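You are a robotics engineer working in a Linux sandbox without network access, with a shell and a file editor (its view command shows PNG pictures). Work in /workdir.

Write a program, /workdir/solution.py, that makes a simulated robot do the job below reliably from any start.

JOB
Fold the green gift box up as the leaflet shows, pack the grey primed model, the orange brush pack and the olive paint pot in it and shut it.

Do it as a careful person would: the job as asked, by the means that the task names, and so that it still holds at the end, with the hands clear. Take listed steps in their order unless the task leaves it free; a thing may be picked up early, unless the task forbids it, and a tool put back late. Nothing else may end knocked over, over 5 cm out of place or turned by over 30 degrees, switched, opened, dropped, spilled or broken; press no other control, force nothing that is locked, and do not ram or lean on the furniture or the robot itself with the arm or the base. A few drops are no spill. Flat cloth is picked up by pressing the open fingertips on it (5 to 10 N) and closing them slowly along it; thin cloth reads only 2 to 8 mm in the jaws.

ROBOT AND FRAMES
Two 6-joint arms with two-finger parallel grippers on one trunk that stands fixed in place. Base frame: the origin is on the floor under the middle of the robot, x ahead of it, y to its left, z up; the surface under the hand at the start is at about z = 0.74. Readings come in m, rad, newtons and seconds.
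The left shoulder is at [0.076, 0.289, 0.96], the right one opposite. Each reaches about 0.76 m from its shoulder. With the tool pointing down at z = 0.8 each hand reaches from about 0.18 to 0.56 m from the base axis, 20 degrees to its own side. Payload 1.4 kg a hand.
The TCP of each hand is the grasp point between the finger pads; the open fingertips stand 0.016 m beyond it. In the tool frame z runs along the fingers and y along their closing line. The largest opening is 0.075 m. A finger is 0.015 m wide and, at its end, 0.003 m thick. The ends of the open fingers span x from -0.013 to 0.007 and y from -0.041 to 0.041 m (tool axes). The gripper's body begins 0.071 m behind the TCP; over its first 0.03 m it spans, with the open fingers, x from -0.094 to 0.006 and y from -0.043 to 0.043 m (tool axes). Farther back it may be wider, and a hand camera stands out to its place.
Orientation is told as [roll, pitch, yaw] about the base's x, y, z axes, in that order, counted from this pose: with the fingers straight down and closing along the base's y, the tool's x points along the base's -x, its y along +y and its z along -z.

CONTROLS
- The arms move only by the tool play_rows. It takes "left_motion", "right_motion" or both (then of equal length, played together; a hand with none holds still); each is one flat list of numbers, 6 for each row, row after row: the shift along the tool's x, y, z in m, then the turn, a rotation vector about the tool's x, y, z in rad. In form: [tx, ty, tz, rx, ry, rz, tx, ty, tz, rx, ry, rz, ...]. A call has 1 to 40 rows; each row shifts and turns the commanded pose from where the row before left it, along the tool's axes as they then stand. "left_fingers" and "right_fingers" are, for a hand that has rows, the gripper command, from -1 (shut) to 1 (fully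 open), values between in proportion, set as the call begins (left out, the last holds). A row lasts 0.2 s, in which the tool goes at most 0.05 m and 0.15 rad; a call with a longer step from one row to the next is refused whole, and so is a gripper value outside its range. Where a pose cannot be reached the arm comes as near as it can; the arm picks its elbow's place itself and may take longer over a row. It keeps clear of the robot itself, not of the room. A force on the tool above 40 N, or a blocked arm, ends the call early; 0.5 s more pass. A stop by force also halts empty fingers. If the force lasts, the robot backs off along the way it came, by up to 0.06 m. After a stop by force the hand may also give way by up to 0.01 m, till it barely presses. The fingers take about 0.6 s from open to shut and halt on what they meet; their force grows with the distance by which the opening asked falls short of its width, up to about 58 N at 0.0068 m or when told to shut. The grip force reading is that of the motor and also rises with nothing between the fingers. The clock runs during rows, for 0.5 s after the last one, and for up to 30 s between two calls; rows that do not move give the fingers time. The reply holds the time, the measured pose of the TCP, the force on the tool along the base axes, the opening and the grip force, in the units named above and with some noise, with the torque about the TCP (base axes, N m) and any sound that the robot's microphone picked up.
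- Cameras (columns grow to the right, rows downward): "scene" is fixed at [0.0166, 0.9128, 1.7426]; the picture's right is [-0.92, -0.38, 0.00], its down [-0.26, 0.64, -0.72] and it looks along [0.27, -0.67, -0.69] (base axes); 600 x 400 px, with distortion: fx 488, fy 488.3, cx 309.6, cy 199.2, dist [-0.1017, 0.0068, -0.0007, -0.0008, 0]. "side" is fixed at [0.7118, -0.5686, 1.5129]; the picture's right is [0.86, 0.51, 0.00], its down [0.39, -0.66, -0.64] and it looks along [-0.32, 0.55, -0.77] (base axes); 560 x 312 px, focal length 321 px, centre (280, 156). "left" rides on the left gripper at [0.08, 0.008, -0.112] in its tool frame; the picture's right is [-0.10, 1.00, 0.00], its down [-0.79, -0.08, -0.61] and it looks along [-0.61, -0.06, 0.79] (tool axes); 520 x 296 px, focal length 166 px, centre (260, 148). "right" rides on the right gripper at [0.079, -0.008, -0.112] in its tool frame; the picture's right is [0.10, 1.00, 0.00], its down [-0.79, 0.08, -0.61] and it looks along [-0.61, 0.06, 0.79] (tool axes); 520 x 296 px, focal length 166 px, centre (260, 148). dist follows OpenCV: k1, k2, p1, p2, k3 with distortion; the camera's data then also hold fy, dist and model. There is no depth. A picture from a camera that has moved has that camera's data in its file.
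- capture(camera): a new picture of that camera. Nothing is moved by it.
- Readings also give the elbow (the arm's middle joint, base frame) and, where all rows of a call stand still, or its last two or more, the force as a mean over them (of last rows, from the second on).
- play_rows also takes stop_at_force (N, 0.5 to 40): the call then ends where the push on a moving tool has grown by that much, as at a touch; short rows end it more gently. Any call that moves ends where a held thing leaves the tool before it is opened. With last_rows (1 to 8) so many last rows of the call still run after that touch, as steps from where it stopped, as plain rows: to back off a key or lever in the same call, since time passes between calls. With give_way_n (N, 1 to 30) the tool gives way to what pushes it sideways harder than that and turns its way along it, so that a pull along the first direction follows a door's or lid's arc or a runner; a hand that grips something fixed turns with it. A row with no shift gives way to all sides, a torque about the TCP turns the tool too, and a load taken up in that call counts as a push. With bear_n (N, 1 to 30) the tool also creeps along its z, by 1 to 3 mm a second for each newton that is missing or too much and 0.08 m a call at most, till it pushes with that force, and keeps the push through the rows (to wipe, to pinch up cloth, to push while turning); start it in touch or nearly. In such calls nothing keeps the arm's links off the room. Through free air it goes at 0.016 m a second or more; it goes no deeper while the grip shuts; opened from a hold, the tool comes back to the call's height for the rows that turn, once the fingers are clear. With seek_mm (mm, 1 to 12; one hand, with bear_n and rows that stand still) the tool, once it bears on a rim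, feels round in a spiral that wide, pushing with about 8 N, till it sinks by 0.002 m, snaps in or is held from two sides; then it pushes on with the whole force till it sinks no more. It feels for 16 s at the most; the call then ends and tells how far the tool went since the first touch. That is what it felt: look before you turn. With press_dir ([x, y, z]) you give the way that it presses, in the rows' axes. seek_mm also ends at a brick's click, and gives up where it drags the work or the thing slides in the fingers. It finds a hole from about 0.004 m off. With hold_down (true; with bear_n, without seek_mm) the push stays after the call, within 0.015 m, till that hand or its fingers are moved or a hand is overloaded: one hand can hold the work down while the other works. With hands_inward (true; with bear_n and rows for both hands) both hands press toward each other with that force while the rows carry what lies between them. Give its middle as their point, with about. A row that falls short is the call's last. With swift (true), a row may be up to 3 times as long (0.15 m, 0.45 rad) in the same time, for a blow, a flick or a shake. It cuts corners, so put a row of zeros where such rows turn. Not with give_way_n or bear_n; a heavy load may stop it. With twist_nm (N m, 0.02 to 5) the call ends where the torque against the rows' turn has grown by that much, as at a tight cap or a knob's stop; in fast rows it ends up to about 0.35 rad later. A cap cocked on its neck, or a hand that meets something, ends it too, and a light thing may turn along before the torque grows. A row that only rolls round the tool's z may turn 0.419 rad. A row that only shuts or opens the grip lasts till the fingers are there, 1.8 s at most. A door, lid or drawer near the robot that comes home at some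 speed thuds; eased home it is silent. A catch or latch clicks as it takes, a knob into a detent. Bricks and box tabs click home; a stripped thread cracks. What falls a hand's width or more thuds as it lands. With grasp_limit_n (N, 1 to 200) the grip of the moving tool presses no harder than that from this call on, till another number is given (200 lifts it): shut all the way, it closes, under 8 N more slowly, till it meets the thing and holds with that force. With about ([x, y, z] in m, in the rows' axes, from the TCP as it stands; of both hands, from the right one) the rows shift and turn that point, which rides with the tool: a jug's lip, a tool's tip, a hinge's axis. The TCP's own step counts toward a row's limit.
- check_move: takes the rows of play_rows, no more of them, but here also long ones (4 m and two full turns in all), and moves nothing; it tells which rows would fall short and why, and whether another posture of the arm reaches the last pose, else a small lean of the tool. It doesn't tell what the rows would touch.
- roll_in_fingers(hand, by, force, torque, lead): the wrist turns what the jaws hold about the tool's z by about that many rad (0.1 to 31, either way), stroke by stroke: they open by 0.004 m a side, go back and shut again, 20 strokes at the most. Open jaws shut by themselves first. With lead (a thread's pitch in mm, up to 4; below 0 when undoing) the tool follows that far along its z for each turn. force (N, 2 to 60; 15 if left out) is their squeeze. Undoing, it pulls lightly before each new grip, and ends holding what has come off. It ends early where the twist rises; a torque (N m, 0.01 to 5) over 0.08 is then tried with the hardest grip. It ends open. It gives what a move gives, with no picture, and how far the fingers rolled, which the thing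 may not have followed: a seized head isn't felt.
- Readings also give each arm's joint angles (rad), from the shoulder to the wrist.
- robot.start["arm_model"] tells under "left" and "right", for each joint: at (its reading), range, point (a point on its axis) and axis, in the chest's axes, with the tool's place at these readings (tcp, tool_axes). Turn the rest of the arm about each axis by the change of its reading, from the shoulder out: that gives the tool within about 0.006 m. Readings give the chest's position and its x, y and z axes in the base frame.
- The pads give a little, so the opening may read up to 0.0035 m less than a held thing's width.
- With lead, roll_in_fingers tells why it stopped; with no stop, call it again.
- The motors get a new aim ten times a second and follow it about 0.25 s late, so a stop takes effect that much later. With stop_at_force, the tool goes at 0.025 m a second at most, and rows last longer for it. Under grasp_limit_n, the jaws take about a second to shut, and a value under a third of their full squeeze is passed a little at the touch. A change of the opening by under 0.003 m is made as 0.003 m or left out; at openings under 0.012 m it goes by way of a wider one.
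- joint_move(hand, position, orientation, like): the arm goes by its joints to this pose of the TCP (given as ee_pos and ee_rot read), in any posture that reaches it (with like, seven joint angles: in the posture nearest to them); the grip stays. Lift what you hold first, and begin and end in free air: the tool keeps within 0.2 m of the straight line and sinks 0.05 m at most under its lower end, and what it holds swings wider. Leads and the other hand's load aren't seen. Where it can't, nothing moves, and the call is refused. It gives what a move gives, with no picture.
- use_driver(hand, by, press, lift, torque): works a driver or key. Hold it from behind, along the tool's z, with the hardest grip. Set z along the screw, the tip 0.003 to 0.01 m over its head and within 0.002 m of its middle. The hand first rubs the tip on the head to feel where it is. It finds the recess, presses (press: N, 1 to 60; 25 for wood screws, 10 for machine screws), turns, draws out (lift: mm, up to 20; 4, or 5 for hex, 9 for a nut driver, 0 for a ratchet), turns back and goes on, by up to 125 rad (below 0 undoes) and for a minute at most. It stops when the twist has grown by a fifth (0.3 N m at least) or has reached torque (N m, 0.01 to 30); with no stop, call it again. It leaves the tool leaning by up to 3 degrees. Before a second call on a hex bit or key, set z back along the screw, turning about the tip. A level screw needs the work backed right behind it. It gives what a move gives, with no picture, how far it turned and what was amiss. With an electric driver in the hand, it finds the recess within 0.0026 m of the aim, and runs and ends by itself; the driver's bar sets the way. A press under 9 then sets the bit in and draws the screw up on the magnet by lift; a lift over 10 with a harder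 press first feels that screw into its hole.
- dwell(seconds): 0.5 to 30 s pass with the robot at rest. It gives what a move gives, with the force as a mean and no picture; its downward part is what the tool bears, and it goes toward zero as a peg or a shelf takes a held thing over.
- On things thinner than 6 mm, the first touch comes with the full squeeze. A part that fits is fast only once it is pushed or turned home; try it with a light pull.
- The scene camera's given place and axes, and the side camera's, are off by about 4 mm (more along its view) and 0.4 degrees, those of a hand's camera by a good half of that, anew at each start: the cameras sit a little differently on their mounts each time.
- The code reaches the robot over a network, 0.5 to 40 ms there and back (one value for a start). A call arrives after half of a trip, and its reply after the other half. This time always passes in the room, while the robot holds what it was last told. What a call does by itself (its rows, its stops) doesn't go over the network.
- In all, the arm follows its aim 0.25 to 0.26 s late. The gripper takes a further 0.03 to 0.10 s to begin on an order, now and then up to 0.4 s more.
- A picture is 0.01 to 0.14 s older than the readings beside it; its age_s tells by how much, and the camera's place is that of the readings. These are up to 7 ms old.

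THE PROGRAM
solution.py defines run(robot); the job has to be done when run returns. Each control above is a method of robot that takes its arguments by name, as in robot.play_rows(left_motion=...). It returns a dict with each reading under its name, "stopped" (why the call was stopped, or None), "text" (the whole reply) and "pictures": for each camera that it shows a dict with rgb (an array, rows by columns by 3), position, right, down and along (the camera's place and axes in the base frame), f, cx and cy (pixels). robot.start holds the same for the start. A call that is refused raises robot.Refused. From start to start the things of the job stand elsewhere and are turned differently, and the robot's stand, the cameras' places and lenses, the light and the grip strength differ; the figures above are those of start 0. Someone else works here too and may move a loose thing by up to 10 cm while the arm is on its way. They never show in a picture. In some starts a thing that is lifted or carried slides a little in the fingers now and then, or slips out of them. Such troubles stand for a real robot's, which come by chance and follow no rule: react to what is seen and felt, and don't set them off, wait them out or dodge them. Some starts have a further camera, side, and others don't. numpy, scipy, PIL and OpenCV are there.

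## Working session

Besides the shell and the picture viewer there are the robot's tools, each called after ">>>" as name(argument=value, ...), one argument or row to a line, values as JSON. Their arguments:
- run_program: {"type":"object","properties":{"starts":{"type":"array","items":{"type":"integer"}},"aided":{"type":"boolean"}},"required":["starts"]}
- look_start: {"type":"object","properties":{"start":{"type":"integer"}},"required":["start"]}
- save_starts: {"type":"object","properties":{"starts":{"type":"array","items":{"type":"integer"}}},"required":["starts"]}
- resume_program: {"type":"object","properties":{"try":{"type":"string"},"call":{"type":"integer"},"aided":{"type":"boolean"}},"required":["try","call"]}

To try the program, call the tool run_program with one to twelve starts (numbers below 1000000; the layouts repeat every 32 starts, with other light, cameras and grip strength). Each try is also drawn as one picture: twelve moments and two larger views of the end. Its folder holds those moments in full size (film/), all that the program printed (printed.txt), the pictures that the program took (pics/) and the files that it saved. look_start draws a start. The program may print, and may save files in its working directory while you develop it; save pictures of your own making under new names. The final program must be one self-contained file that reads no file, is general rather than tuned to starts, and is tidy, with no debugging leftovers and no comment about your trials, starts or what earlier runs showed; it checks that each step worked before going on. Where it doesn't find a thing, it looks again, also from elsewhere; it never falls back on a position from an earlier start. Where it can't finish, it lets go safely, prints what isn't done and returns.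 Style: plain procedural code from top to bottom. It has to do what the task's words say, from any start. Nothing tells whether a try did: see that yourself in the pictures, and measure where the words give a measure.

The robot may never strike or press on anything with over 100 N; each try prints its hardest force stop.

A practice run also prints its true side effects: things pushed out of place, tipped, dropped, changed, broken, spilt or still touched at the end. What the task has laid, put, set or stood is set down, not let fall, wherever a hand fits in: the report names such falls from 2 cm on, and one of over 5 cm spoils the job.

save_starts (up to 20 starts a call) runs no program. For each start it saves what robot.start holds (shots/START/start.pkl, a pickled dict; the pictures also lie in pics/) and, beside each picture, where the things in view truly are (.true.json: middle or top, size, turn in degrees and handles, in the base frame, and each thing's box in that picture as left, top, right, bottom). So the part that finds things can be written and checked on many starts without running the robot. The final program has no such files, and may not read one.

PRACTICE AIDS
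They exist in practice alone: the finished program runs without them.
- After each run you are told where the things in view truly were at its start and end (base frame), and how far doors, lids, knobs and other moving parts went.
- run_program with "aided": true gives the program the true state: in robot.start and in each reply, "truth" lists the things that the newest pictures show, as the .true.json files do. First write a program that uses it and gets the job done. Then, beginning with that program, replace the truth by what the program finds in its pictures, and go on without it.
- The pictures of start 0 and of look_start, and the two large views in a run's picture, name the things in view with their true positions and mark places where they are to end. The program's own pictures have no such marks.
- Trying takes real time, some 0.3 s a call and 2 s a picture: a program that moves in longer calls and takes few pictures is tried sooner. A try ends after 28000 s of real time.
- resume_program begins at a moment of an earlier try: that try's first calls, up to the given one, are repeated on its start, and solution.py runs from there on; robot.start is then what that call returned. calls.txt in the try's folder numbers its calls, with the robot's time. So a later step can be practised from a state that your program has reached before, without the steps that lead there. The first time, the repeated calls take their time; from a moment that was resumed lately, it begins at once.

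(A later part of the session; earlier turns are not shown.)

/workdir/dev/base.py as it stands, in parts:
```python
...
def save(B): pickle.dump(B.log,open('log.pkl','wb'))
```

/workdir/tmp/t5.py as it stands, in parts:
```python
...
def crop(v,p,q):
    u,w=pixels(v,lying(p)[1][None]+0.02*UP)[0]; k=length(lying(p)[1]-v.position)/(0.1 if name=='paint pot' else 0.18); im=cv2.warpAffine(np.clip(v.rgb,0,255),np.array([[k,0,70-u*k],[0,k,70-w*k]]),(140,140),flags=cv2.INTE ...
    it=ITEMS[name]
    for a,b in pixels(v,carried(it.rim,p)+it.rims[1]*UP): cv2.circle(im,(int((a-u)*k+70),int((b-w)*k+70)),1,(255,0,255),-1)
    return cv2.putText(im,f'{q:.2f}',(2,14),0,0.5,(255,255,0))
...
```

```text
truly, at the start (base frame, m): green gift box middle [0.437, 0.139, 0.741], turned -6.0 degrees; grey primed model middle [0.368, -0.155, 0.757], turned 150.0 degrees; green gift box inside top [0.437, 0.14, 0.743], turned -6.0 degrees; orange brush pack middle [0.527, -0.315, 0.75], turned -24.0 degrees; olive paint pot middle [0.549, -0.1, 0.756], turned -145.0 degrees; green gift box left front ear middle [0.312, 0.048, 0.741], turned to -0.0 degrees (shut 90.0, open 0.0); green gift box left side middle [0.322, 0.15, 0.741], turned to 0.0 degrees (shut 90.0, open 0.0); green gift box inner wall middle [0.422, -0.017, 0.741], turned to 0.0 degrees (shut 90.0, open 0.0); green gift box front wall middle [0.427, 0.038, 0.741], turned to -0.0 degrees (shut 90.0, open 0.0); green gift box wall top middle [0.424, 0.01, 0.741], turned to -0.0 degrees (shut 90.0, open 0.0); green gift box left back ear middle [0.332, 0.251, 0.741], turned to 0.0 degrees (shut 90.0, open 0.0); green gift box back wall middle [0.447, 0.24, 0.741], turned to -0.0 degrees (shut 90.0, open 0.0); green gift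 box right front ear middle [0.542, 0.025, 0.741], turned to -0.0 degrees (shut 90.0, open 0.0); green gift box right side middle [0.553, 0.127, 0.741], turned to 0.0 degrees (shut 90.0, open 0.0); green gift box left lid wing middle [0.352, 0.349, 0.741], turned to 0.0 degrees (shut 90.0, open 0.0); green gift box lid middle [0.457, 0.335, 0.741], turned to 0.0 degrees (shut 90.0, open 0.0)
truly, at the end (base frame, m): green gift box middle [0.417, 0.043, 0.741], turned 18.0 degrees; grey primed model middle [0.41, 0.073, 0.76], turned 107.0 degrees; green gift box inside top [0.417, 0.045, 0.743], turned 18.0 degrees; orange brush pack middle [0.412, 0.011, 0.753], turned 18.0 degrees; olive paint pot middle [0.482, 0.038, 0.759], turned -127.0 degrees; green gift box back wall middle [0.393, 0.117, 0.766], turned to 87.5 degrees (shut 90.0, open 0.0); blue box lid middle [0.486, -0.645, 0.757], turned -90.0 degrees; green gift box left back ear middle [0.334, 0.093, 0.766], turned to 89.4 degrees (shut 90.0, open 0.0); green gift box right back ear middle [0.456, 0.133, 0.766], turned to 89.4 degrees (shut 90.0, open 0.0); green gift box lid middle [0.415, 0.05, 0.789], turned to 93.9 degrees (shut 90.0, open 0.0)
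truly, parts that move: green gift box left front ear turns from 90 (shut) to 0 (open) degrees: -0 at the start, -36.4 to 130.8 on the way, 89.6 at the end; green gift box left side turns from 90 (shut) to 0 (open) degrees: 0 at the start, 0 to 150.2 on the way, 89.7 at the end; green gift box inner wall turns from 90 (shut) to 0 (open) degrees: 0 at the start, -2.4 to 111.8 on the way, 89.4 at the end; green gift box front wall turns from 90 (shut) to 0 (open) degrees: -0 at the start, -4.4 to 90.5 on the way, 89.4 at the end; green gift box wall top turns from 90 (shut) to 0 (open) degrees: -0 at the start, -1.2 to 91.5 on the way, 89.8 at the end; green gift box left back ear turns from 90 (shut) to 0 (open) degrees: 0 at the start, -36.9 to 147.9 on the way, 89.4 at the end; green gift box back wall turns from 90 (shut) to 0 (open) degrees: -0 at the start, -2.3 to 90.5 on the way, 87.5 at the end; green gift box right front ear turns from 90 (shut) to 0 (open) degrees: -0 at the start, -31.4 to 130 on the way, 89.6 at the end
done shut_box 701 box 0.418 0.044 18 off [ 0.9  1.  -0.2] NB=86(89) FB=85(89) FW=89 BW=88 LID=90(94) NW=95(92) FWi=93 FL=67(86) wt90

start 130: the program ran to its end; ended at 1771 s after 847 calls; force stops 1, the hardest at 40 N; side effects: none; picture: runs/130_start130/film.png
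truly, at the start (base frame, m): green gift box middle [0.367, 0.29, 0.741], turned 172.0 degrees; grey primed model middle [0.499, -0.181, 0.757], turned -95.0 degrees; green gift box inside top [0.367, 0.288, 0.743], turned 172.0 degrees; orange brush pack middle [0.339, -0.095, 0.75], turned -73.0 degrees; olive paint pot middle [0.54, -0.107, 0.756], turned 118.0 degrees; green gift box back wall middle [0.353, 0.189, 0.741], turned to -0.0 degrees (shut 90.0, open 0.0); green gift box right back ear middle [0.238, 0.206, 0.741], turned to 0.0 degrees (shut 90.0, open 0.0); green gift box right side middle [0.252, 0.306, 0.741], turned to -0.0 degrees (shut 90.0, open 0.0); green gift box lid middle [0.34, 0.094, 0.741], turned to -0.0 degrees (shut 90.0, open 0.0); blue box lid middle [0.436, -0.545, 0.757], turned -90.0 degrees; green gift box left back ear middle [0.468, 0.174, 0.741], turned to 0.0 degrees (shut 90.0, open 0.0); green gift box right lid wing middle [0.235, 0.106, 0.741], turned to 0.0 degrees (shut 90.0, open 0.0); green gift box left side middle [0.482, 0.274, 0.741], turned to 0.0 degrees (shut 90.0, open 0.0); green gift box front wall middle [0.38, 0.39, 0.741], turned to -0.0 degrees (shut 90.0, open 0.0); green gift box left lid wing middle [0.444, 0.077, 0.741], turned to 0.0 degrees (shut 90.0, open 0.0); green gift box right front ear middle [0.266, 0.407, 0.741], turned to -0.0 degrees (shut 90.0, open 0.0)
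truly, at the end (base frame, m): green gift box middle [0.432, 0.032, 0.741], turned 16.0 degrees; grey primed model middle [0.43, 0.062, 0.76], turned -71.0 degrees; green gift box inside top [0.431, 0.034, 0.743], turned 16.0 degrees; orange brush pack middle [0.419, -0.004, 0.753], turned -164.0 degrees; olive paint pot middle [0.497, 0.022, 0.759], turned -145.0 degrees; blue box lid middle [0.436, -0.545, 0.757], turned -90.0 degrees; green gift box back wall middle [0.41, 0.107, 0.766], turned to 87.6 degrees (shut 90.0, open 0.0); green gift box left back ear middle [0.35, 0.085, 0.766], turned to 89.4 degrees (shut 90.0, open 0.0); green gift box right back ear middle [0.472, 0.121, 0.766], turned to 89.4 degrees (shut 90.0, open 0.0); green gift box left front ear middle [0.393, -0.056, 0.766], turned to 89.6 degrees (shut 90.0, open 0.0)
truly, parts that move: green gift box back wall turns from 90 (shut) to 0 (open) degrees: -0 at the start, -2.2 to 90.5 on the way, 87.6 at the end; green gift box right back ear turns from 90 (shut) to 0 (open) degrees: 0 at the start, -27.8 to 148.1 on the way, 89.4 at the end; green gift box right side turns from 90 (shut) to 0 (open) degrees: -0 at the start, -0.1 to 148 on the way, 89.9 at the end; green gift box lid turns from 90 (shut) to 0 (open) degrees: -0 at the start, -2.3 to 95.1 on the way, 95 at the end; green gift box left back ear turns from 90 (shut) to 0 (open) degrees: 0 at the start, -68.8 to 149.4 on the way, 89.4 at the end; green gift box right lid wing turns from 90 (shut) to 0 (open) degrees: 0 at the start, 0 to 156 on the way, 92.4 at the end; green gift box left side turns from 90 (shut) to 0 (open) degrees: 0 at the start, 0 to 159.6 on the way, 90 at the end; green gift box front wall turns from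 90 (shut) to 0 (open) degrees: -0 at the start, -4.3 to 90.5 on the way, 89.4 at the end
done shut_box 847 box 0.420 0.040 17 off [-12.4   7.7   1.4] NB=85(89) FB=86(89) FW=88 BW=88 LID=93 NW=93 FWi=96(92) FL=88(84) wt91

start 132: the program ran to its end; ended at 1565 s after 741 calls; force stops 0; side effects: none; picture: runs/130_start132/film.png
truly, at the start (base frame, m): green gift box middle [0.422, 0.357, 0.741], turned 8.0 degrees; grey primed model middle [0.43, 0.028, 0.757], turned 180.0 degrees; green gift box inside top [0.422, 0.358, 0.743], turned 8.0 degrees; orange brush pack middle [0.55, 0.131, 0.75], turned -157.0 degrees; olive paint pot middle [0.358, -0.064, 0.756], turned 136.0 degrees; green gift box left side middle [0.307, 0.341, 0.741], turned to 0.0 degrees (shut 90.0, open 0.0); green gift box left front ear middle [0.32, 0.24, 0.741], turned to -0.0 degrees (shut 90.0, open 0.0); blue box lid middle [0.486, -0.445, 0.757], turned -90.0 degrees; green gift box left back ear middle [0.293, 0.441, 0.741], turned to 0.0 degrees (shut 90.0, open 0.0); green gift box front wall middle [0.435, 0.256, 0.741], turned to -0.0 degrees (shut 90.0, open 0.0); green gift box wall top middle [0.439, 0.229, 0.741], turned to -0.0 degrees (shut 90.0, open 0.0); green gift box inner wall middle [0.443, 0.201, 0.741], turned to -0.0 degrees (shut 90.0, open 0.0); green gift box back wall middle [0.408, 0.457, 0.741], turned to -0.0 degrees (shut 90.0, open 0.0); green gift box left lid wing middle [0.29, 0.541, 0.741], turned to 0.0 degrees (shut 90.0, open 0.0); green gift box lid middle [0.396, 0.552, 0.741], turned to 0.0 degrees (shut 90.0, open 0.0); green gift box right side middle [0.537, 0.372, 0.741], turned to 0.0 degrees (shut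 90.0, open 0.0)
truly, at the end (base frame, m): green gift box middle [0.425, 0.036, 0.741], turned 16.0 degrees; grey primed model middle [0.422, 0.066, 0.76], turned 106.0 degrees; green gift box inside top [0.424, 0.038, 0.743], turned 16.0 degrees; orange brush pack middle [0.414, 0.0, 0.753], turned -164.0 degrees; blue box lid middle [0.486, -0.445, 0.757], turned -90.0 degrees; green gift box back wall middle [0.403, 0.111, 0.766], turned to 87.6 degrees (shut 90.0, open 0.0); green gift box left back ear middle [0.343, 0.089, 0.766], turned to 89.4 degrees (shut 90.0, open 0.0); green gift box right back ear middle [0.466, 0.125, 0.766], turned to 89.4 degrees (shut 90.0, open 0.0); green gift box left front ear middle [0.385, -0.051, 0.766], turned to 89.6 degrees (shut 90.0, open 0.0)
truly, parts that move: green gift box left side turns from 90 (shut) to 0 (open) degrees: 0 at the start, 0 to 149.8 on the way, 89.7 at the end; green gift box left front ear turns from 90 (shut) to 0 (open) degrees: -0 at the start, -34.4 to 129.7 on the way, 89.6 at the end; green gift box left back ear turns from 90 (shut) to 0 (open) degrees: 0 at the start, -34.9 to 148.2 on the way, 89.4 at the end; green gift box front wall turns from 90 (shut) to 0 (open) degrees: -0 at the start, -5.8 to 90.5 on the way, 89.4 at the end; green gift box wall top turns from 90 (shut) to 0 (open) degrees: -0 at the start, -3.1 to 92.6 on the way, 91.5 at the end; green gift box inner wall turns from 90 (shut) to 0 (open) degrees: -0 at the start, -1.3 to 109.9 on the way, 88 at the end; green gift box back wall turns from 90 (shut) to 0 (open) degrees: -0 at the start, -2.2 to 90.5 on the way, 87.6 at the end; green gift box left lid wing turns from 90 (shut) to 0 (open) degrees: 0 at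 the start, 0 to 153.6 on the way, 91.3 at the end
done shut_box 741 box 0.417 0.042 17 off [-8.   6.2  1.2] NB=94(89) FB=85(89) FW=89 BW=87 LID=93 NW=94(91) FWi=95 FL=88(84) wt92

start 133: the program ran to its end; ended at 1491 s after 722 calls; force stops 0; side effects: none; picture: runs/130_start133/film.png
truly, at the start (base frame, m): green gift box middle [0.513, 0.112, 0.741], turned 11.0 degrees; grey primed model middle [0.557, -0.183, 0.757], turned 149.0 degrees; green gift box inside top [0.513, 0.113, 0.743], turned 11.0 degrees; orange brush pack middle [0.39, -0.261, 0.75], turned 174.0 degrees; olive paint pot middle [0.437, -0.161, 0.756], turned -77.0 degrees; green gift box left side middle [0.399, 0.089, 0.741], turned to 0.0 degrees (shut 90.0, open 0.0); green gift box left back ear middle [0.38, 0.188, 0.741], turned to 0.0 degrees (shut 90.0, open 0.0); green gift box left front ear middle [0.419, -0.011, 0.741], turned to -0.0 degrees (shut 90.0, open 0.0); green gift box left lid wing middle [0.371, 0.288, 0.741], turned to 0.0 degrees (shut 90.0, open 0.0); green gift box back wall middle [0.494, 0.211, 0.741], turned to -0.0 degrees (shut 90.0, open 0.0); green gift box front wall middle [0.533, 0.012, 0.741], turned to -0.0 degrees (shut 90.0, open 0.0); green gift box wall top middle [0.538, -0.015, 0.741], turned to -0.0 degrees (shut 90.0, open 0.0); green gift box lid middle [0.475, 0.305, 0.741], turned to 0.0 degrees (shut 90.0, open 0.0); green gift box inner wall middle [0.543, -0.042, 0.741], turned to -0.0 degrees (shut 90.0, open 0.0); blue box lid middle [0.486, -0.595, 0.757], turned -90.0 degrees; green gift box right side middle [0.627, 0.134, 0.741], turned to 0.0 degrees (shut 90.0, open 0.0)
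truly, at the end (base frame, m): green gift box middle [0.417, 0.027, 0.741], turned 22.0 degrees; grey primed model middle [0.414, 0.055, 0.76], turned 112.0 degrees; green gift box inside top [0.417, 0.029, 0.743], turned 22.0 degrees; orange brush pack middle [0.413, -0.009, 0.753], turned -158.0 degrees; blue box lid middle [0.486, -0.595, 0.757], turned -90.0 degrees; green gift box back wall middle [0.388, 0.099, 0.766], turned to 87.6 degrees (shut 90.0, open 0.0); green gift box right back ear middle [0.449, 0.119, 0.766], turned to 89.4 degrees (shut 90.0, open 0.0); green gift box left back ear middle [0.33, 0.071, 0.766], turned to 89.4 degrees (shut 90.0, open 0.0); green gift box left front ear middle [0.387, -0.064, 0.766], turned to 89.6 degrees (shut 90.0, open 0.0)
truly, parts that move: green gift box left side turns from 90 (shut) to 0 (open) degrees: 0 at the start, 0 to 149.6 on the way, 89.7 at the end; green gift box left back ear turns from 90 (shut) to 0 (open) degrees: 0 at the start, -34.3 to 148.5 on the way, 89.4 at the end; green gift box left front ear turns from 90 (shut) to 0 (open) degrees: -0 at the start, -33.8 to 128.8 on the way, 89.6 at the end; green gift box left lid wing turns from 90 (shut) to 0 (open) degrees: 0 at the start, 0 to 154.5 on the way, 92 at the end; green gift box back wall turns from 90 (shut) to 0 (open) degrees: -0 at the start, -4.4 to 90.5 on the way, 87.6 at the end; green gift box front wall turns from 90 (shut) to 0 (open) degrees: -0 at the start, -5.4 to 90.5 on the way, 89.4 at the end; green gift box wall top turns from 90 (shut) to 0 (open) degrees: -0 at the start, -0.4 to 91.6 on the way, 91.3 at the end; green gift box lid turns from 90 (shut) to 0 (open) degrees: 0 at the start, -3.3 to 94.9 on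 the way, 94.9 at the end
done shut_box 722 box 0.425 0.033 24 off [8.1 6.1 1.6] NB=86(89) FB=84(89) FW=82(89) BW=84(88) LID=95 NW=94 FWi=95(92) FL=88(85) wt91

start 134: the program ran to its end; ended at 1704 s after 802 calls; force stops 0; side effects: none; picture: runs/130_start134/film.png
truly, at the start (base frame, m): green gift box middle [0.389, 0.116, 0.741], turned -35.0 degrees; grey primed model middle [0.589, -0.11, 0.757], turned 60.0 degrees; green gift box inside top [0.39, 0.117, 0.743], turned -35.0 degrees; orange brush pack middle [0.311, -0.156, 0.75], turned -1.0 degrees; olive paint pot middle [0.353, -0.246, 0.756], turned -167.0 degrees; green gift box front wall middle [0.331, 0.032, 0.741], turned to -0.0 degrees (shut 90.0, open 0.0); green gift box left front ear middle [0.235, 0.097, 0.741], turned to -0.0 degrees (shut 90.0, open 0.0); green gift box left side middle [0.293, 0.182, 0.741], turned to 0.0 degrees (shut 90.0, open 0.0); green gift box wall top middle [0.315, 0.009, 0.741], turned to -0.0 degrees (shut 90.0, open 0.0); green gift box inner wall middle [0.3, -0.013, 0.741], turned to 0.0 degrees (shut 90.0, open 0.0); green gift box back wall middle [0.446, 0.199, 0.741], turned to -0.0 degrees (shut 90.0, open 0.0); green gift box left back ear middle [0.351, 0.264, 0.741], turned to 0.0 degrees (shut 90.0, open 0.0); green gift box right front ear middle [0.426, -0.035, 0.741], turned to -0.0 degrees (shut 90.0, open 0.0); green gift box right side middle [0.484, 0.049, 0.741], turned to 0.0 degrees (shut 90.0, open 0.0); green gift box right back ear middle [0.541, 0.132, 0.741], turned to 0.0 degrees (shut 90.0, open 0.0); green gift box lid middle [0.501, 0.278, 0.741], turned to 0.0 degrees (shut 90.0, open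 0.0)
truly, at the end (base frame, m): green gift box middle [0.423, 0.052, 0.741], turned 25.0 degrees; grey primed model middle [0.412, 0.08, 0.76], turned 114.0 degrees; green gift box inside top [0.422, 0.053, 0.743], turned 25.0 degrees; orange brush pack middle [0.419, 0.018, 0.753], turned 25.0 degrees; olive paint pot middle [0.489, 0.053, 0.759], turned -143.0 degrees; blue box lid middle [0.436, -0.595, 0.757], turned -90.0 degrees; green gift box back wall middle [0.391, 0.122, 0.766], turned to 87.6 degrees (shut 90.0, open 0.0); green gift box right back ear middle [0.451, 0.145, 0.766], turned to 89.4 degrees (shut 90.0, open 0.0); green gift box left back ear middle [0.334, 0.092, 0.766], turned to 89.4 degrees (shut 90.0, open 0.0); green gift box lid middle [0.42, 0.058, 0.787], turned to 95.0 degrees (shut 90.0, open 0.0)
truly, parts that move: green gift box front wall turns from 90 (shut) to 0 (open) degrees: -0 at the start, -5.4 to 90.5 on the way, 89.5 at the end; green gift box left front ear turns from 90 (shut) to 0 (open) degrees: -0 at the start, -37 to 130.1 on the way, 89.6 at the end; green gift box left side turns from 90 (shut) to 0 (open) degrees: 0 at the start, 0 to 150.4 on the way, 89.8 at the end; green gift box wall top turns from 90 (shut) to 0 (open) degrees: -0 at the start, -0.5 to 96.4 on the way, 92.3 at the end; green gift box inner wall turns from 90 (shut) to 0 (open) degrees: 0 at the start, -4 to 108.9 on the way, 87.4 at the end; green gift box back wall turns from 90 (shut) to 0 (open) degrees: -0 at the start, -2.9 to 90.5 on the way, 87.6 at the end; green gift box left back ear turns from 90 (shut) to 0 (open) degrees: 0 at the start, -37.5 to 148.7 on the way, 89.4 at the end; green gift box right front ear turns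 from 90 (shut) to 0 (open) degrees: -0 at the start, -25.3 to 129.4 on the way, 89.6 at the end
done shut_box 802 box 0.421 0.043 24 off [-1.8 -8.7 -1.2] NB=84(89) FB=85(89) FW=90 BW=87 LID=92(95) NW=95(92) FWi=94 FL=88(84) wt92

start 136: the program ran to its end; ended at 1619 s after 744 calls; force stops 2, the hardest at 40 N; side effects: none; picture: runs/130_start136/film.png
truly, at the start (base frame, m): green gift box middle [0.514, 0.098, 0.741], turned 15.0 degrees; grey primed model middle [0.717, -0.205, 0.757], turned -115.0 degrees; green gift box inside top [0.514, 0.099, 0.743], turned 15.0 degrees; orange brush pack middle [0.448, -0.133, 0.75], turned 1.0 degrees; olive paint pot middle [0.573, -0.126, 0.756], turned -100.0 degrees; green gift box left back ear middle [0.376, 0.164, 0.741], turned to 0.0 degrees (shut 90.0, open 0.0); green gift box left side middle [0.402, 0.067, 0.741], turned to 0.0 degrees (shut 90.0, open 0.0); green gift box left lid wing middle [0.359, 0.263, 0.741], turned to 0.0 degrees (shut 90.0, open 0.0); green gift box left front ear middle [0.429, -0.032, 0.741], turned to -0.0 degrees (shut 90.0, open 0.0); green gift box back wall middle [0.487, 0.195, 0.741], turned to -0.0 degrees (shut 90.0, open 0.0); green gift box lid middle [0.462, 0.288, 0.741], turned to 0.0 degrees (shut 90.0, open 0.0); green gift box inner wall middle [0.555, -0.053, 0.741], turned to 0.0 degrees (shut 90.0, open 0.0); green gift box front wall middle [0.541, 0.0, 0.741], turned to -0.0 degrees (shut 90.0, open 0.0); green gift box wall top middle [0.548, -0.027, 0.741], turned to -0.0 degrees (shut 90.0, open 0.0); green gift box lid flap middle [0.438, 0.376, 0.741], turned to 0.0 degrees (shut 90.0, open 0.0); green gift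 box right back ear middle [0.599, 0.225, 0.741], turned to 0.0 degrees (shut 90.0, open 0.0)
truly, at the end (base frame, m): green gift box middle [0.424, 0.026, 0.741], turned 27.0 degrees; grey primed model middle [0.415, 0.055, 0.76], turned -62.0 degrees; green gift box inside top [0.423, 0.028, 0.743], turned 27.0 degrees; orange brush pack middle [0.42, -0.009, 0.753], turned 27.0 degrees; olive paint pot middle [0.485, 0.032, 0.759], turned -31.0 degrees; blue box lid middle [0.536, -0.595, 0.757], turned -90.0 degrees; green gift box back wall middle [0.389, 0.095, 0.766], turned to 87.5 degrees (shut 90.0, open 0.0); green gift box right back ear middle [0.448, 0.121, 0.766], turned to 89.4 degrees (shut 90.0, open 0.0); green gift box left back ear middle [0.334, 0.063, 0.765], turned to 89.5 degrees (shut 90.0, open 0.0); green gift box left front ear middle [0.403, -0.067, 0.765], turned to 89.6 degrees (shut 90.0, open 0.0)
truly, parts that move: green gift box left back ear turns from 90 (shut) to 0 (open) degrees: 0 at the start, -54 to 147.7 on the way, 89.5 at the end; green gift box left side turns from 90 (shut) to 0 (open) degrees: 0 at the start, 0 to 155.1 on the way, 91.5 at the end; green gift box left lid wing turns from 90 (shut) to 0 (open) degrees: 0 at the start, 0 to 154.4 on the way, 92 at the end; green gift box left front ear turns from 90 (shut) to 0 (open) degrees: -0 at the start, -53.6 to 129.2 on the way, 89.6 at the end; green gift box back wall turns from 90 (shut) to 0 (open) degrees: -0 at the start, -2.4 to 90.5 on the way, 87.5 at the end; green gift box lid turns from 90 (shut) to 0 (open) degrees: 0 at the start, -1.8 to 94.3 on the way, 94.3 at the end; green gift box inner wall turns from 90 (shut) to 0 (open) degrees: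 0 at the start, -2 to 110.5 on the way, 89.4 at the end; green gift box front wall turns from 90 (shut) to 0 (open) degrees: -0 at the start, -5.5 to 90.5 on the way, 89.4 at the end
done shut_box 744 box 0.428 0.024 27 off [ 3.5 -2.   0.2] NB=93(90) FB=86(89) FW=82(89) BW=86 LID=94 NW=93 FWi=95(91) FL=88(85) wt90

start 138: the program ran to its end; ended at 1407 s after 673 calls; force stops 0; side effects: none; picture: runs/130_start138/film.png
truly, at the start (base frame, m): green gift box middle [0.477, 0.059, 0.741], turned 16.0 degrees; grey primed model middle [0.564, -0.257, 0.757], turned 101.0 degrees; green gift box inside top [0.476, 0.061, 0.743], turned 16.0 degrees; orange brush pack middle [0.364, -0.267, 0.75], turned 88.0 degrees; olive paint pot middle [0.49, -0.167, 0.756], turned -151.0 degrees; green gift box left side middle [0.365, 0.028, 0.741], turned to 0.0 degrees (shut 90.0, open 0.0); green gift box left back ear middle [0.338, 0.125, 0.741], turned to 0.0 degrees (shut 90.0, open 0.0); green gift box left front ear middle [0.393, -0.07, 0.741], turned to -0.0 degrees (shut 90.0, open 0.0); green gift box left lid wing middle [0.321, 0.224, 0.741], turned to 0.0 degrees (shut 90.0, open 0.0); green gift box back wall middle [0.45, 0.157, 0.741], turned to -0.0 degrees (shut 90.0, open 0.0); green gift box front wall middle [0.504, -0.038, 0.741], turned to -0.0 degrees (shut 90.0, open 0.0); green gift box lid middle [0.424, 0.249, 0.741], turned to 0.0 degrees (shut 90.0, open 0.0); green gift box wall top middle [0.511, -0.065, 0.741], turned to -0.0 degrees (shut 90.0, open 0.0); green gift box inner wall middle [0.519, -0.091, 0.741], turned to -0.0 degrees (shut 90.0, open 0.0); green gift box lid flap middle [0.399, 0.338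, 0.741], turned to 0.0 degrees (shut 90.0, open 0.0); green gift box right side middle [0.589, 0.091, 0.741], turned to 0.0 degrees (shut 90.0, open 0.0)
truly, at the end (base frame, m): green gift box middle [0.408, 0.049, 0.741], turned 18.0 degrees; grey primed model middle [0.405, 0.079, 0.76], turned 108.0 degrees; green gift box inside top [0.408, 0.051, 0.743], turned 18.0 degrees; orange brush pack middle [0.397, 0.012, 0.753], turned 17.0 degrees; olive paint pot middle [0.469, 0.041, 0.759], turned -94.0 degrees; blue box lid middle [0.486, -0.595, 0.757], turned -90.0 degrees; green gift box back wall middle [0.384, 0.123, 0.766], turned to 87.6 degrees (shut 90.0, open 0.0); green gift box left back ear middle [0.325, 0.099, 0.766], turned to 89.5 degrees (shut 90.0, open 0.0); green gift box right back ear middle [0.447, 0.139, 0.766], turned to 89.4 degrees (shut 90.0, open 0.0); green gift box lid middle [0.406, 0.056, 0.787], turned to 94.9 degrees (shut 90.0, open 0.0)
truly, parts that move: green gift box left side turns from 90 (shut) to 0 (open) degrees: 0 at the start, 0 to 149.3 on the way, 89.7 at the end; green gift box left back ear turns from 90 (shut) to 0 (open) degrees: 0 at the start, -33 to 148.1 on the way, 89.5 at the end; green gift box left front ear turns from 90 (shut) to 0 (open) degrees: -0 at the start, -32.5 to 129.4 on the way, 89.6 at the end; green gift box left lid wing turns from 90 (shut) to 0 (open) degrees: 0 at the start, 0 to 154.5 on the way, 92.1 at the end; green gift box back wall turns from 90 (shut) to 0 (open) degrees: -0 at the start, -1.8 to 90.5 on the way, 87.6 at the end; green gift box front wall turns from 90 (shut) to 0 (open) degrees: -0 at the start, -5.6 to 90.5 on the way, 89.4 at the end; green gift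 box lid turns from 90 (shut) to 0 (open) degrees: 0 at the start, -1.9 to 94.9 on the way, 94.9 at the end; green gift box wall top turns from 90 (shut) to 0 (open) degrees: -0 at the start, -0.5 to 93.4 on the way, 90.7 at the end
done shut_box 673 box 0.420 0.042 18 off [12.2 -7.2 -0.4] NB=93(90) FB=86(89) FW=90 BW=87 LID=93 NW=96(92) FWi=95 FL=88(85) wt91

start 141: the program ran to its end; ended at 1702 s after 811 calls; force stops 0; side effects: none; picture: runs/130_start141/film.png
truly, at the start (base frame, m): green gift box middle [0.482, 0.045, 0.741], turned 13.0 degrees; grey primed model middle [0.583, -0.215, 0.757], turned 63.0 degrees; green gift box inside top [0.482, 0.047, 0.743], turned 13.0 degrees; orange brush pack middle [0.421, -0.322, 0.75], turned -113.0 degrees; olive paint pot middle [0.347, -0.233, 0.756], turned 38.0 degrees; green gift box left back ear middle [0.346, 0.117, 0.741], turned to 0.0 degrees (shut 90.0, open 0.0); green gift box left side middle [0.369, 0.019, 0.741], turned to 0.0 degrees (shut 90.0, open 0.0); green gift box left front ear middle [0.392, -0.081, 0.741], turned to -0.0 degrees (shut 90.0, open 0.0); green gift box left lid wing middle [0.334, 0.217, 0.741], turned to 0.0 degrees (shut 90.0, open 0.0); green gift box inner wall middle [0.517, -0.108, 0.741], turned to -0.0 degrees (shut 90.0, open 0.0); green gift box back wall middle [0.459, 0.144, 0.741], turned to -0.0 degrees (shut 90.0, open 0.0); green gift box wall top middle [0.511, -0.081, 0.741], turned to -0.0 degrees (shut 90.0, open 0.0); green gift box front wall middle [0.504, -0.054, 0.741], turned to -0.0 degrees (shut 90.0, open 0.0); green gift box lid middle [0.438, 0.237, 0.741], turned to 0.0 degrees (shut 90.0, open 0.0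); green gift box lid flap middle [0.418, 0.327, 0.741], turned to 0.0 degrees (shut 90.0, open 0.0); green gift box right back ear middle [0.573, 0.169, 0.741], turned to 0.0 degrees (shut 90.0, open 0.0)
truly, at the end (base frame, m): green gift box middle [0.426, 0.008, 0.741], turned 11.0 degrees; grey primed model middle [0.424, 0.04, 0.76], turned 102.0 degrees; green gift box inside top [0.426, 0.01, 0.743], turned 11.0 degrees; orange brush pack middle [0.412, -0.024, 0.753], turned -169.0 degrees; olive paint pot middle [0.488, -0.005, 0.759], turned 91.0 degrees; blue box lid middle [0.486, -0.645, 0.757], turned -90.0 degrees; green gift box left back ear middle [0.35, 0.068, 0.765], turned to 89.5 degrees (shut 90.0, open 0.0); green gift box back wall middle [0.411, 0.085, 0.766], turned to 87.6 degrees (shut 90.0, open 0.0); green gift box left front ear middle [0.38, -0.075, 0.765], turned to 89.6 degrees (shut 90.0, open 0.0); green gift box right back ear middle [0.475, 0.093, 0.766], turned to 89.4 degrees (shut 90.0, open 0.0); green gift box wall top middle [0.44, -0.064, 0.791], turned to 90.0 degrees (shut 90.0, open 0.0)
truly, parts that move: green gift box left back ear turns from 90 (shut) to 0 (open) degrees: 0 at the start, -57.6 to 148.7 on the way, 89.5 at the end; green gift box left side turns from 90 (shut) to 0 (open) degrees: 0 at the start, 0 to 156.2 on the way, 91.3 at the end; green gift box left front ear turns from 90 (shut) to 0 (open) degrees: -0 at the start, -57.2 to 131.5 on the way, 89.6 at the end; green gift box left lid wing turns from 90 (shut) to 0 (open) degrees: 0 at the start, 0 to 154.7 on the way, 92.2 at the end; green gift box inner wall turns from 90 (shut) to 0 (open) degrees: -0 at the start, -3.3 to 110.2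 on the way, 89.2 at the end; green gift box back wall turns from 90 (shut) to 0 (open) degrees: -0 at the start, -3 to 90.5 on the way, 87.6 at the end; green gift box wall top turns from 90 (shut) to 0 (open) degrees: -0 at the start, -0.8 to 95.9 on the way, 90 at the end; green gift box front wall turns from 90 (shut) to 0 (open) degrees: -0 at the start, -6.4 to 90.5 on the way, 89.4 at the end
done shut_box 811 box 0.417 0.015 13 off [-9.   7.2  1.7] NB=86(90) FB=91 FW=90 BW=87 LID=93 NW=93 FWi=94 FL=88(85) wt90

start 142: the program ran to its end; ended at 1521 s after 728 calls; force stops 0; side effects: none; picture: runs/130_start142/film.png
truly, at the start (base frame, m): green gift box middle [0.399, 0.133, 0.741], turned -2.0 degrees; grey primed model middle [0.487, -0.157, 0.757], turned 97.0 degrees; green gift box inside top [0.399, 0.135, 0.743], turned -2.0 degrees; orange brush pack middle [0.34, -0.144, 0.75], turned -150.0 degrees; olive paint pot middle [0.601, -0.147, 0.756], turned -45.0 degrees; green gift box left front ear middle [0.28, 0.035, 0.741], turned to -0.0 degrees (shut 90.0, open 0.0); green gift box left side middle [0.283, 0.137, 0.741], turned to 0.0 degrees (shut 90.0, open 0.0); green gift box front wall middle [0.396, 0.032, 0.741], turned to -0.0 degrees (shut 90.0, open 0.0); green gift box wall top middle [0.395, 0.004, 0.741], turned to -0.0 degrees (shut 90.0, open 0.0); green gift box left back ear middle [0.286, 0.238, 0.741], turned to 0.0 degrees (shut 90.0, open 0.0); green gift box inner wall middle [0.394, -0.023, 0.741], turned to -0.0 degrees (shut 90.0, open 0.0); green gift box back wall middle [0.402, 0.235, 0.741], turned to -0.0 degrees (shut 90.0, open 0.0); green gift box left lid wing middle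 [0.3, 0.337, 0.741], turned to 0.0 degrees (shut 90.0, open 0.0); green gift box right front ear middle [0.512, 0.027, 0.741], turned to -0.0 degrees (shut 90.0, open 0.0); green gift box right side middle [0.515, 0.13, 0.741], turned to 0.0 degrees (shut 90.0, open 0.0); green gift box lid middle [0.405, 0.331, 0.741], turned to 0.0 degrees (shut 90.0, open 0.0)
truly, at the end (base frame, m): green gift box middle [0.418, 0.034, 0.741], turned 24.0 degrees; grey primed model middle [0.409, 0.062, 0.76], turned 112.0 degrees; green gift box inside top [0.418, 0.036, 0.743], turned 24.0 degrees; orange brush pack middle [0.416, 0.001, 0.753], turned -156.0 degrees; olive paint pot middle [0.489, 0.04, 0.759], turned -20.0 degrees; blue box lid middle [0.436, -0.595, 0.757], turned -90.0 degrees; green gift box back wall middle [0.387, 0.105, 0.766], turned to 87.6 degrees (shut 90.0, open 0.0); green gift box right back ear middle [0.447, 0.127, 0.766], turned to 89.4 degrees (shut 90.0, open 0.0); green gift box left back ear middle [0.33, 0.075, 0.766], turned to 89.4 degrees (shut 90.0, open 0.0); green gift box left front ear middle [0.391, -0.058, 0.766], turned to 89.6 degrees (shut 90.0, open 0.0)
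truly, parts that move: green gift box left front ear turns from 90 (shut) to 0 (open) degrees: -0 at the start, -35.4 to 130.2 on the way, 89.6 at the end; green gift box left side turns from 90 (shut) to 0 (open) degrees: 0 at the start, 0 to 150 on the way, 89.7 at the end; green gift box front wall turns from 90 (shut) to 0 (open) degrees: -0 at the start, -6.7 to 90.5 on the way, 89.4 at the end; green gift box wall top turns from 90 (shut) to 0 (open) degrees: -0 at the start, -0.3 to 91.7 on the way, 91.2 at the end; green gift box left back ear turns from 90 (shut) to 0 (open) degrees: 0 at the start, -35.9 to 148.7 on the way, 89.4 at the end; green gift box inner wall turns from 90 (shut) to 0 (open) degrees: -0 at the start, -3.8 to 111.4 on the way, 88 at the end; green gift box back wall turns from 90 (shut) to 0 (open) degrees: -0 at the start, -1.8 to 90.5 on the way, 87.6 at the end; green gift box left lid wing turns from 90 (shut) to 0 (open) degrees: 0 at the start, 0 to 153.3 on the way, 91.1 at the end
done shut_box 728 box 0.418 0.044 25 off [ 0.1 10.1  1.4] NB=86(89) FB=86(89) FW=83(89) BW=85 LID=95 NW=93 FWi=94 FL=88(85) wt91
```

```bash
cd /workdir; grep -H '!!' runs/130_start*/log.txt | cut -c1-220; ls runs/130_start134 runs/130_start134/film; python3 -c "
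from PIL import Image
im=Image.open('runs/130_start134/film.png'); print(im.size)"
```

```text
runs/130_start128/log.txt:1033s !! Miss right hand out of reach, approached as far as the arm can: row 2 (row 2: the arm would meet the other arm; short by 0.004 m and 0.0 rad) ['twist:1956', 'leave_wall:1914', 'follow:8
runs/130_start130/log.txt:122s !! Miss stopped in row 7 (right hand): the held thing left the tool; the commanded pose is now the measured one ['carry_item:1495', 'hover:1429', 'route:795', 'play:726']
runs/130_start130/log.txt:380s !! Miss right hand out of reach, approached as far as the arm can: row 28 (row 28: the arm would meet the other arm; short by 0.013 m and 0.0 rad) ['slide:1634', 'together:845', 'play:726']
runs/130_start130/log.txt:535s !! Miss left hand out of reach, approached as far as the arm can: row 1 (row 1: the arm can't take that pose from this posture; short by 0.0 m and 0.07 rad) ['raise_far_side:1763', 'fold_ov
runs/130_start130/log.txt:1011s !! Miss right hand out of reach, approached as far as the arm can: row 1 (row 1: the arm can't take that pose from this posture; short by 0.0 m and 0.052 rad) ['raise_front:1832', 'release
runs/130_start130/log.txt:1099s !! Miss stopped in row 14 (right hand): the force on the tool passed its limit at 40 N (the readings are from after the stop); the commanded pose is now the measured one ['roll_in:1876', '
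runs/130_start130/log.txt:1321s !! Miss right hand out of reach, approached as far as the arm can: row 4 (row 4: the arm would meet the other arm; short by 0.008 m and 0.0 rad) ['twist:1956', 'leave_wall:1914', 'follow:8
runs/130_start132/log.txt:180s !! Miss stopped in row 40 (right hand): the arm was blocked (hand on something outside); the commanded pose is now the measured one ['slide:1634', 'together:845', 'play:726']
runs/130_start136/log.txt:863s !! Miss stopped in row 6 (right hand): the force on the tool passed its limit at 40 N (the readings are from after the stop); the commanded pose is now the measured one ['roll_in:1867', 'fo
runs/130_start136/log.txt:1007s !! Miss stopped in row 1 (left hand): the force on the tool passed its limit at 40 N (the readings are from after the stop); the commanded pose is now the measured one ['roll_in:1880', 're
runs/130_start141/log.txt:64s !! Miss stopped in row 3 (right hand): the held thing left the tool; the commanded pose is now the measured one ['carry_item:1492', 'follow:837', 'play:726']
runs/130_start147/log.txt:120s !! Miss the model is not where it was ['sight_item:1394']
runs/130_start147/log.txt:963s !! Miss right hand out of reach, approached as far as the arm can: row 1 (row 1: the arm can't take that pose from this posture; short by 0.0 m and 0.052 rad) ['raise_front:1832', 'release:
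runs/130_start159/log.txt:303s !! Miss stopped in row 9 (left hand): the held thing left the tool; the commanded pose is now the measured one ['raise_far_side:1763', 'fold_over:1731', 'follow:837', 'play:726']
runs/130_start159/log.txt:338s !! Miss stopped in row 8 (left hand): the held thing left the tool; the commanded pose is now the measured one ['raise_far_side:1749', 'fold_over:1731', 'follow:837', 'play:726']
runs/130_start134:
calls.txt
film
film.png
log.txt
pics
printed.txt
readings.txt
s0002.pkl
s0026.pkl
s0063.pkl
s0198.pkl
s0224.pkl
s0246.pkl
s0263.pkl
s0281.pkl
s0316.pkl
s0351.pkl
s0372.pkl
s0393.pkl
s0434.pkl
s0444.pkl
s0494.pkl
s0519.pkl
s0555.pkl
s0578.pkl
s0614.pkl
s0652.pkl
s0674.pkl
s0683.pkl
s0707.pkl
s0731.pkl
s0755.pkl
solution.py
stage0.pkl
stage1.pkl
stage10.pkl
stage11.pkl
stage2.pkl
stage3.pkl
stage4.pkl
stage5.pkl
stage6.pkl
stage7.pkl
stage8.pkl
stage9.pkl
views

runs/130_start134/film:
00_0s.png
01_63s.png
02_94s.png
03_158s.png
04_257s.png
05_402s.png
06_566s.png
07_803s.png
08_1005s.png
09_1241s.png
10_1449s.png
11_1704s.png
(1280, 1000)
```

View /workdir/runs/130_start134/film.png

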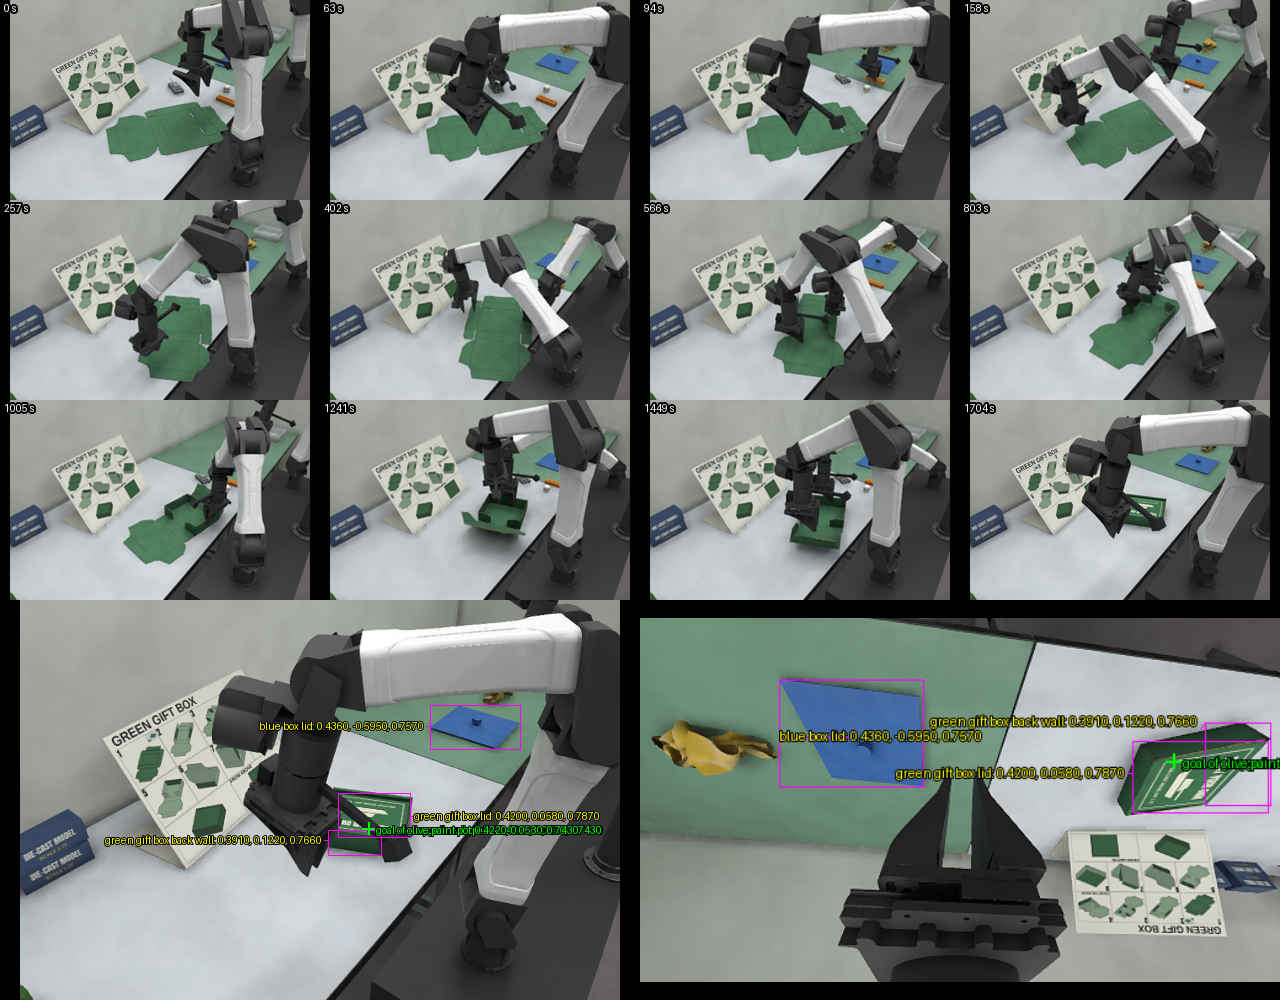

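```bash
cd /workdir; export OMP_NUM_THREADS=1; ls runs/130_start134/pics | tail -4; python3 - <<'E'
from PIL import Image
import glob
fs=sorted(glob.glob('runs/130_start134/pics/*.png'))[-2:]+sorted(glob.glob('runs/130_start128/pics/*.png'))[-2:]
print(fs)
W=Image.new('RGB',(1040,592))
for k,f in enumerate(fs): W.paste(Image.open(f).convert('RGB').crop((0,0,520,296)),(520*(k%2),296*(k//2)))
W.save('tmp/a.png')
E
```

```text
859_left.json
859_left.png
861_right.json
861_right.png
['runs/130_start134/pics/859_left.png', 'runs/130_start134/pics/861_right.png', 'runs/130_start128/pics/752_left.png', 'runs/130_start128/pics/754_right.png']
```

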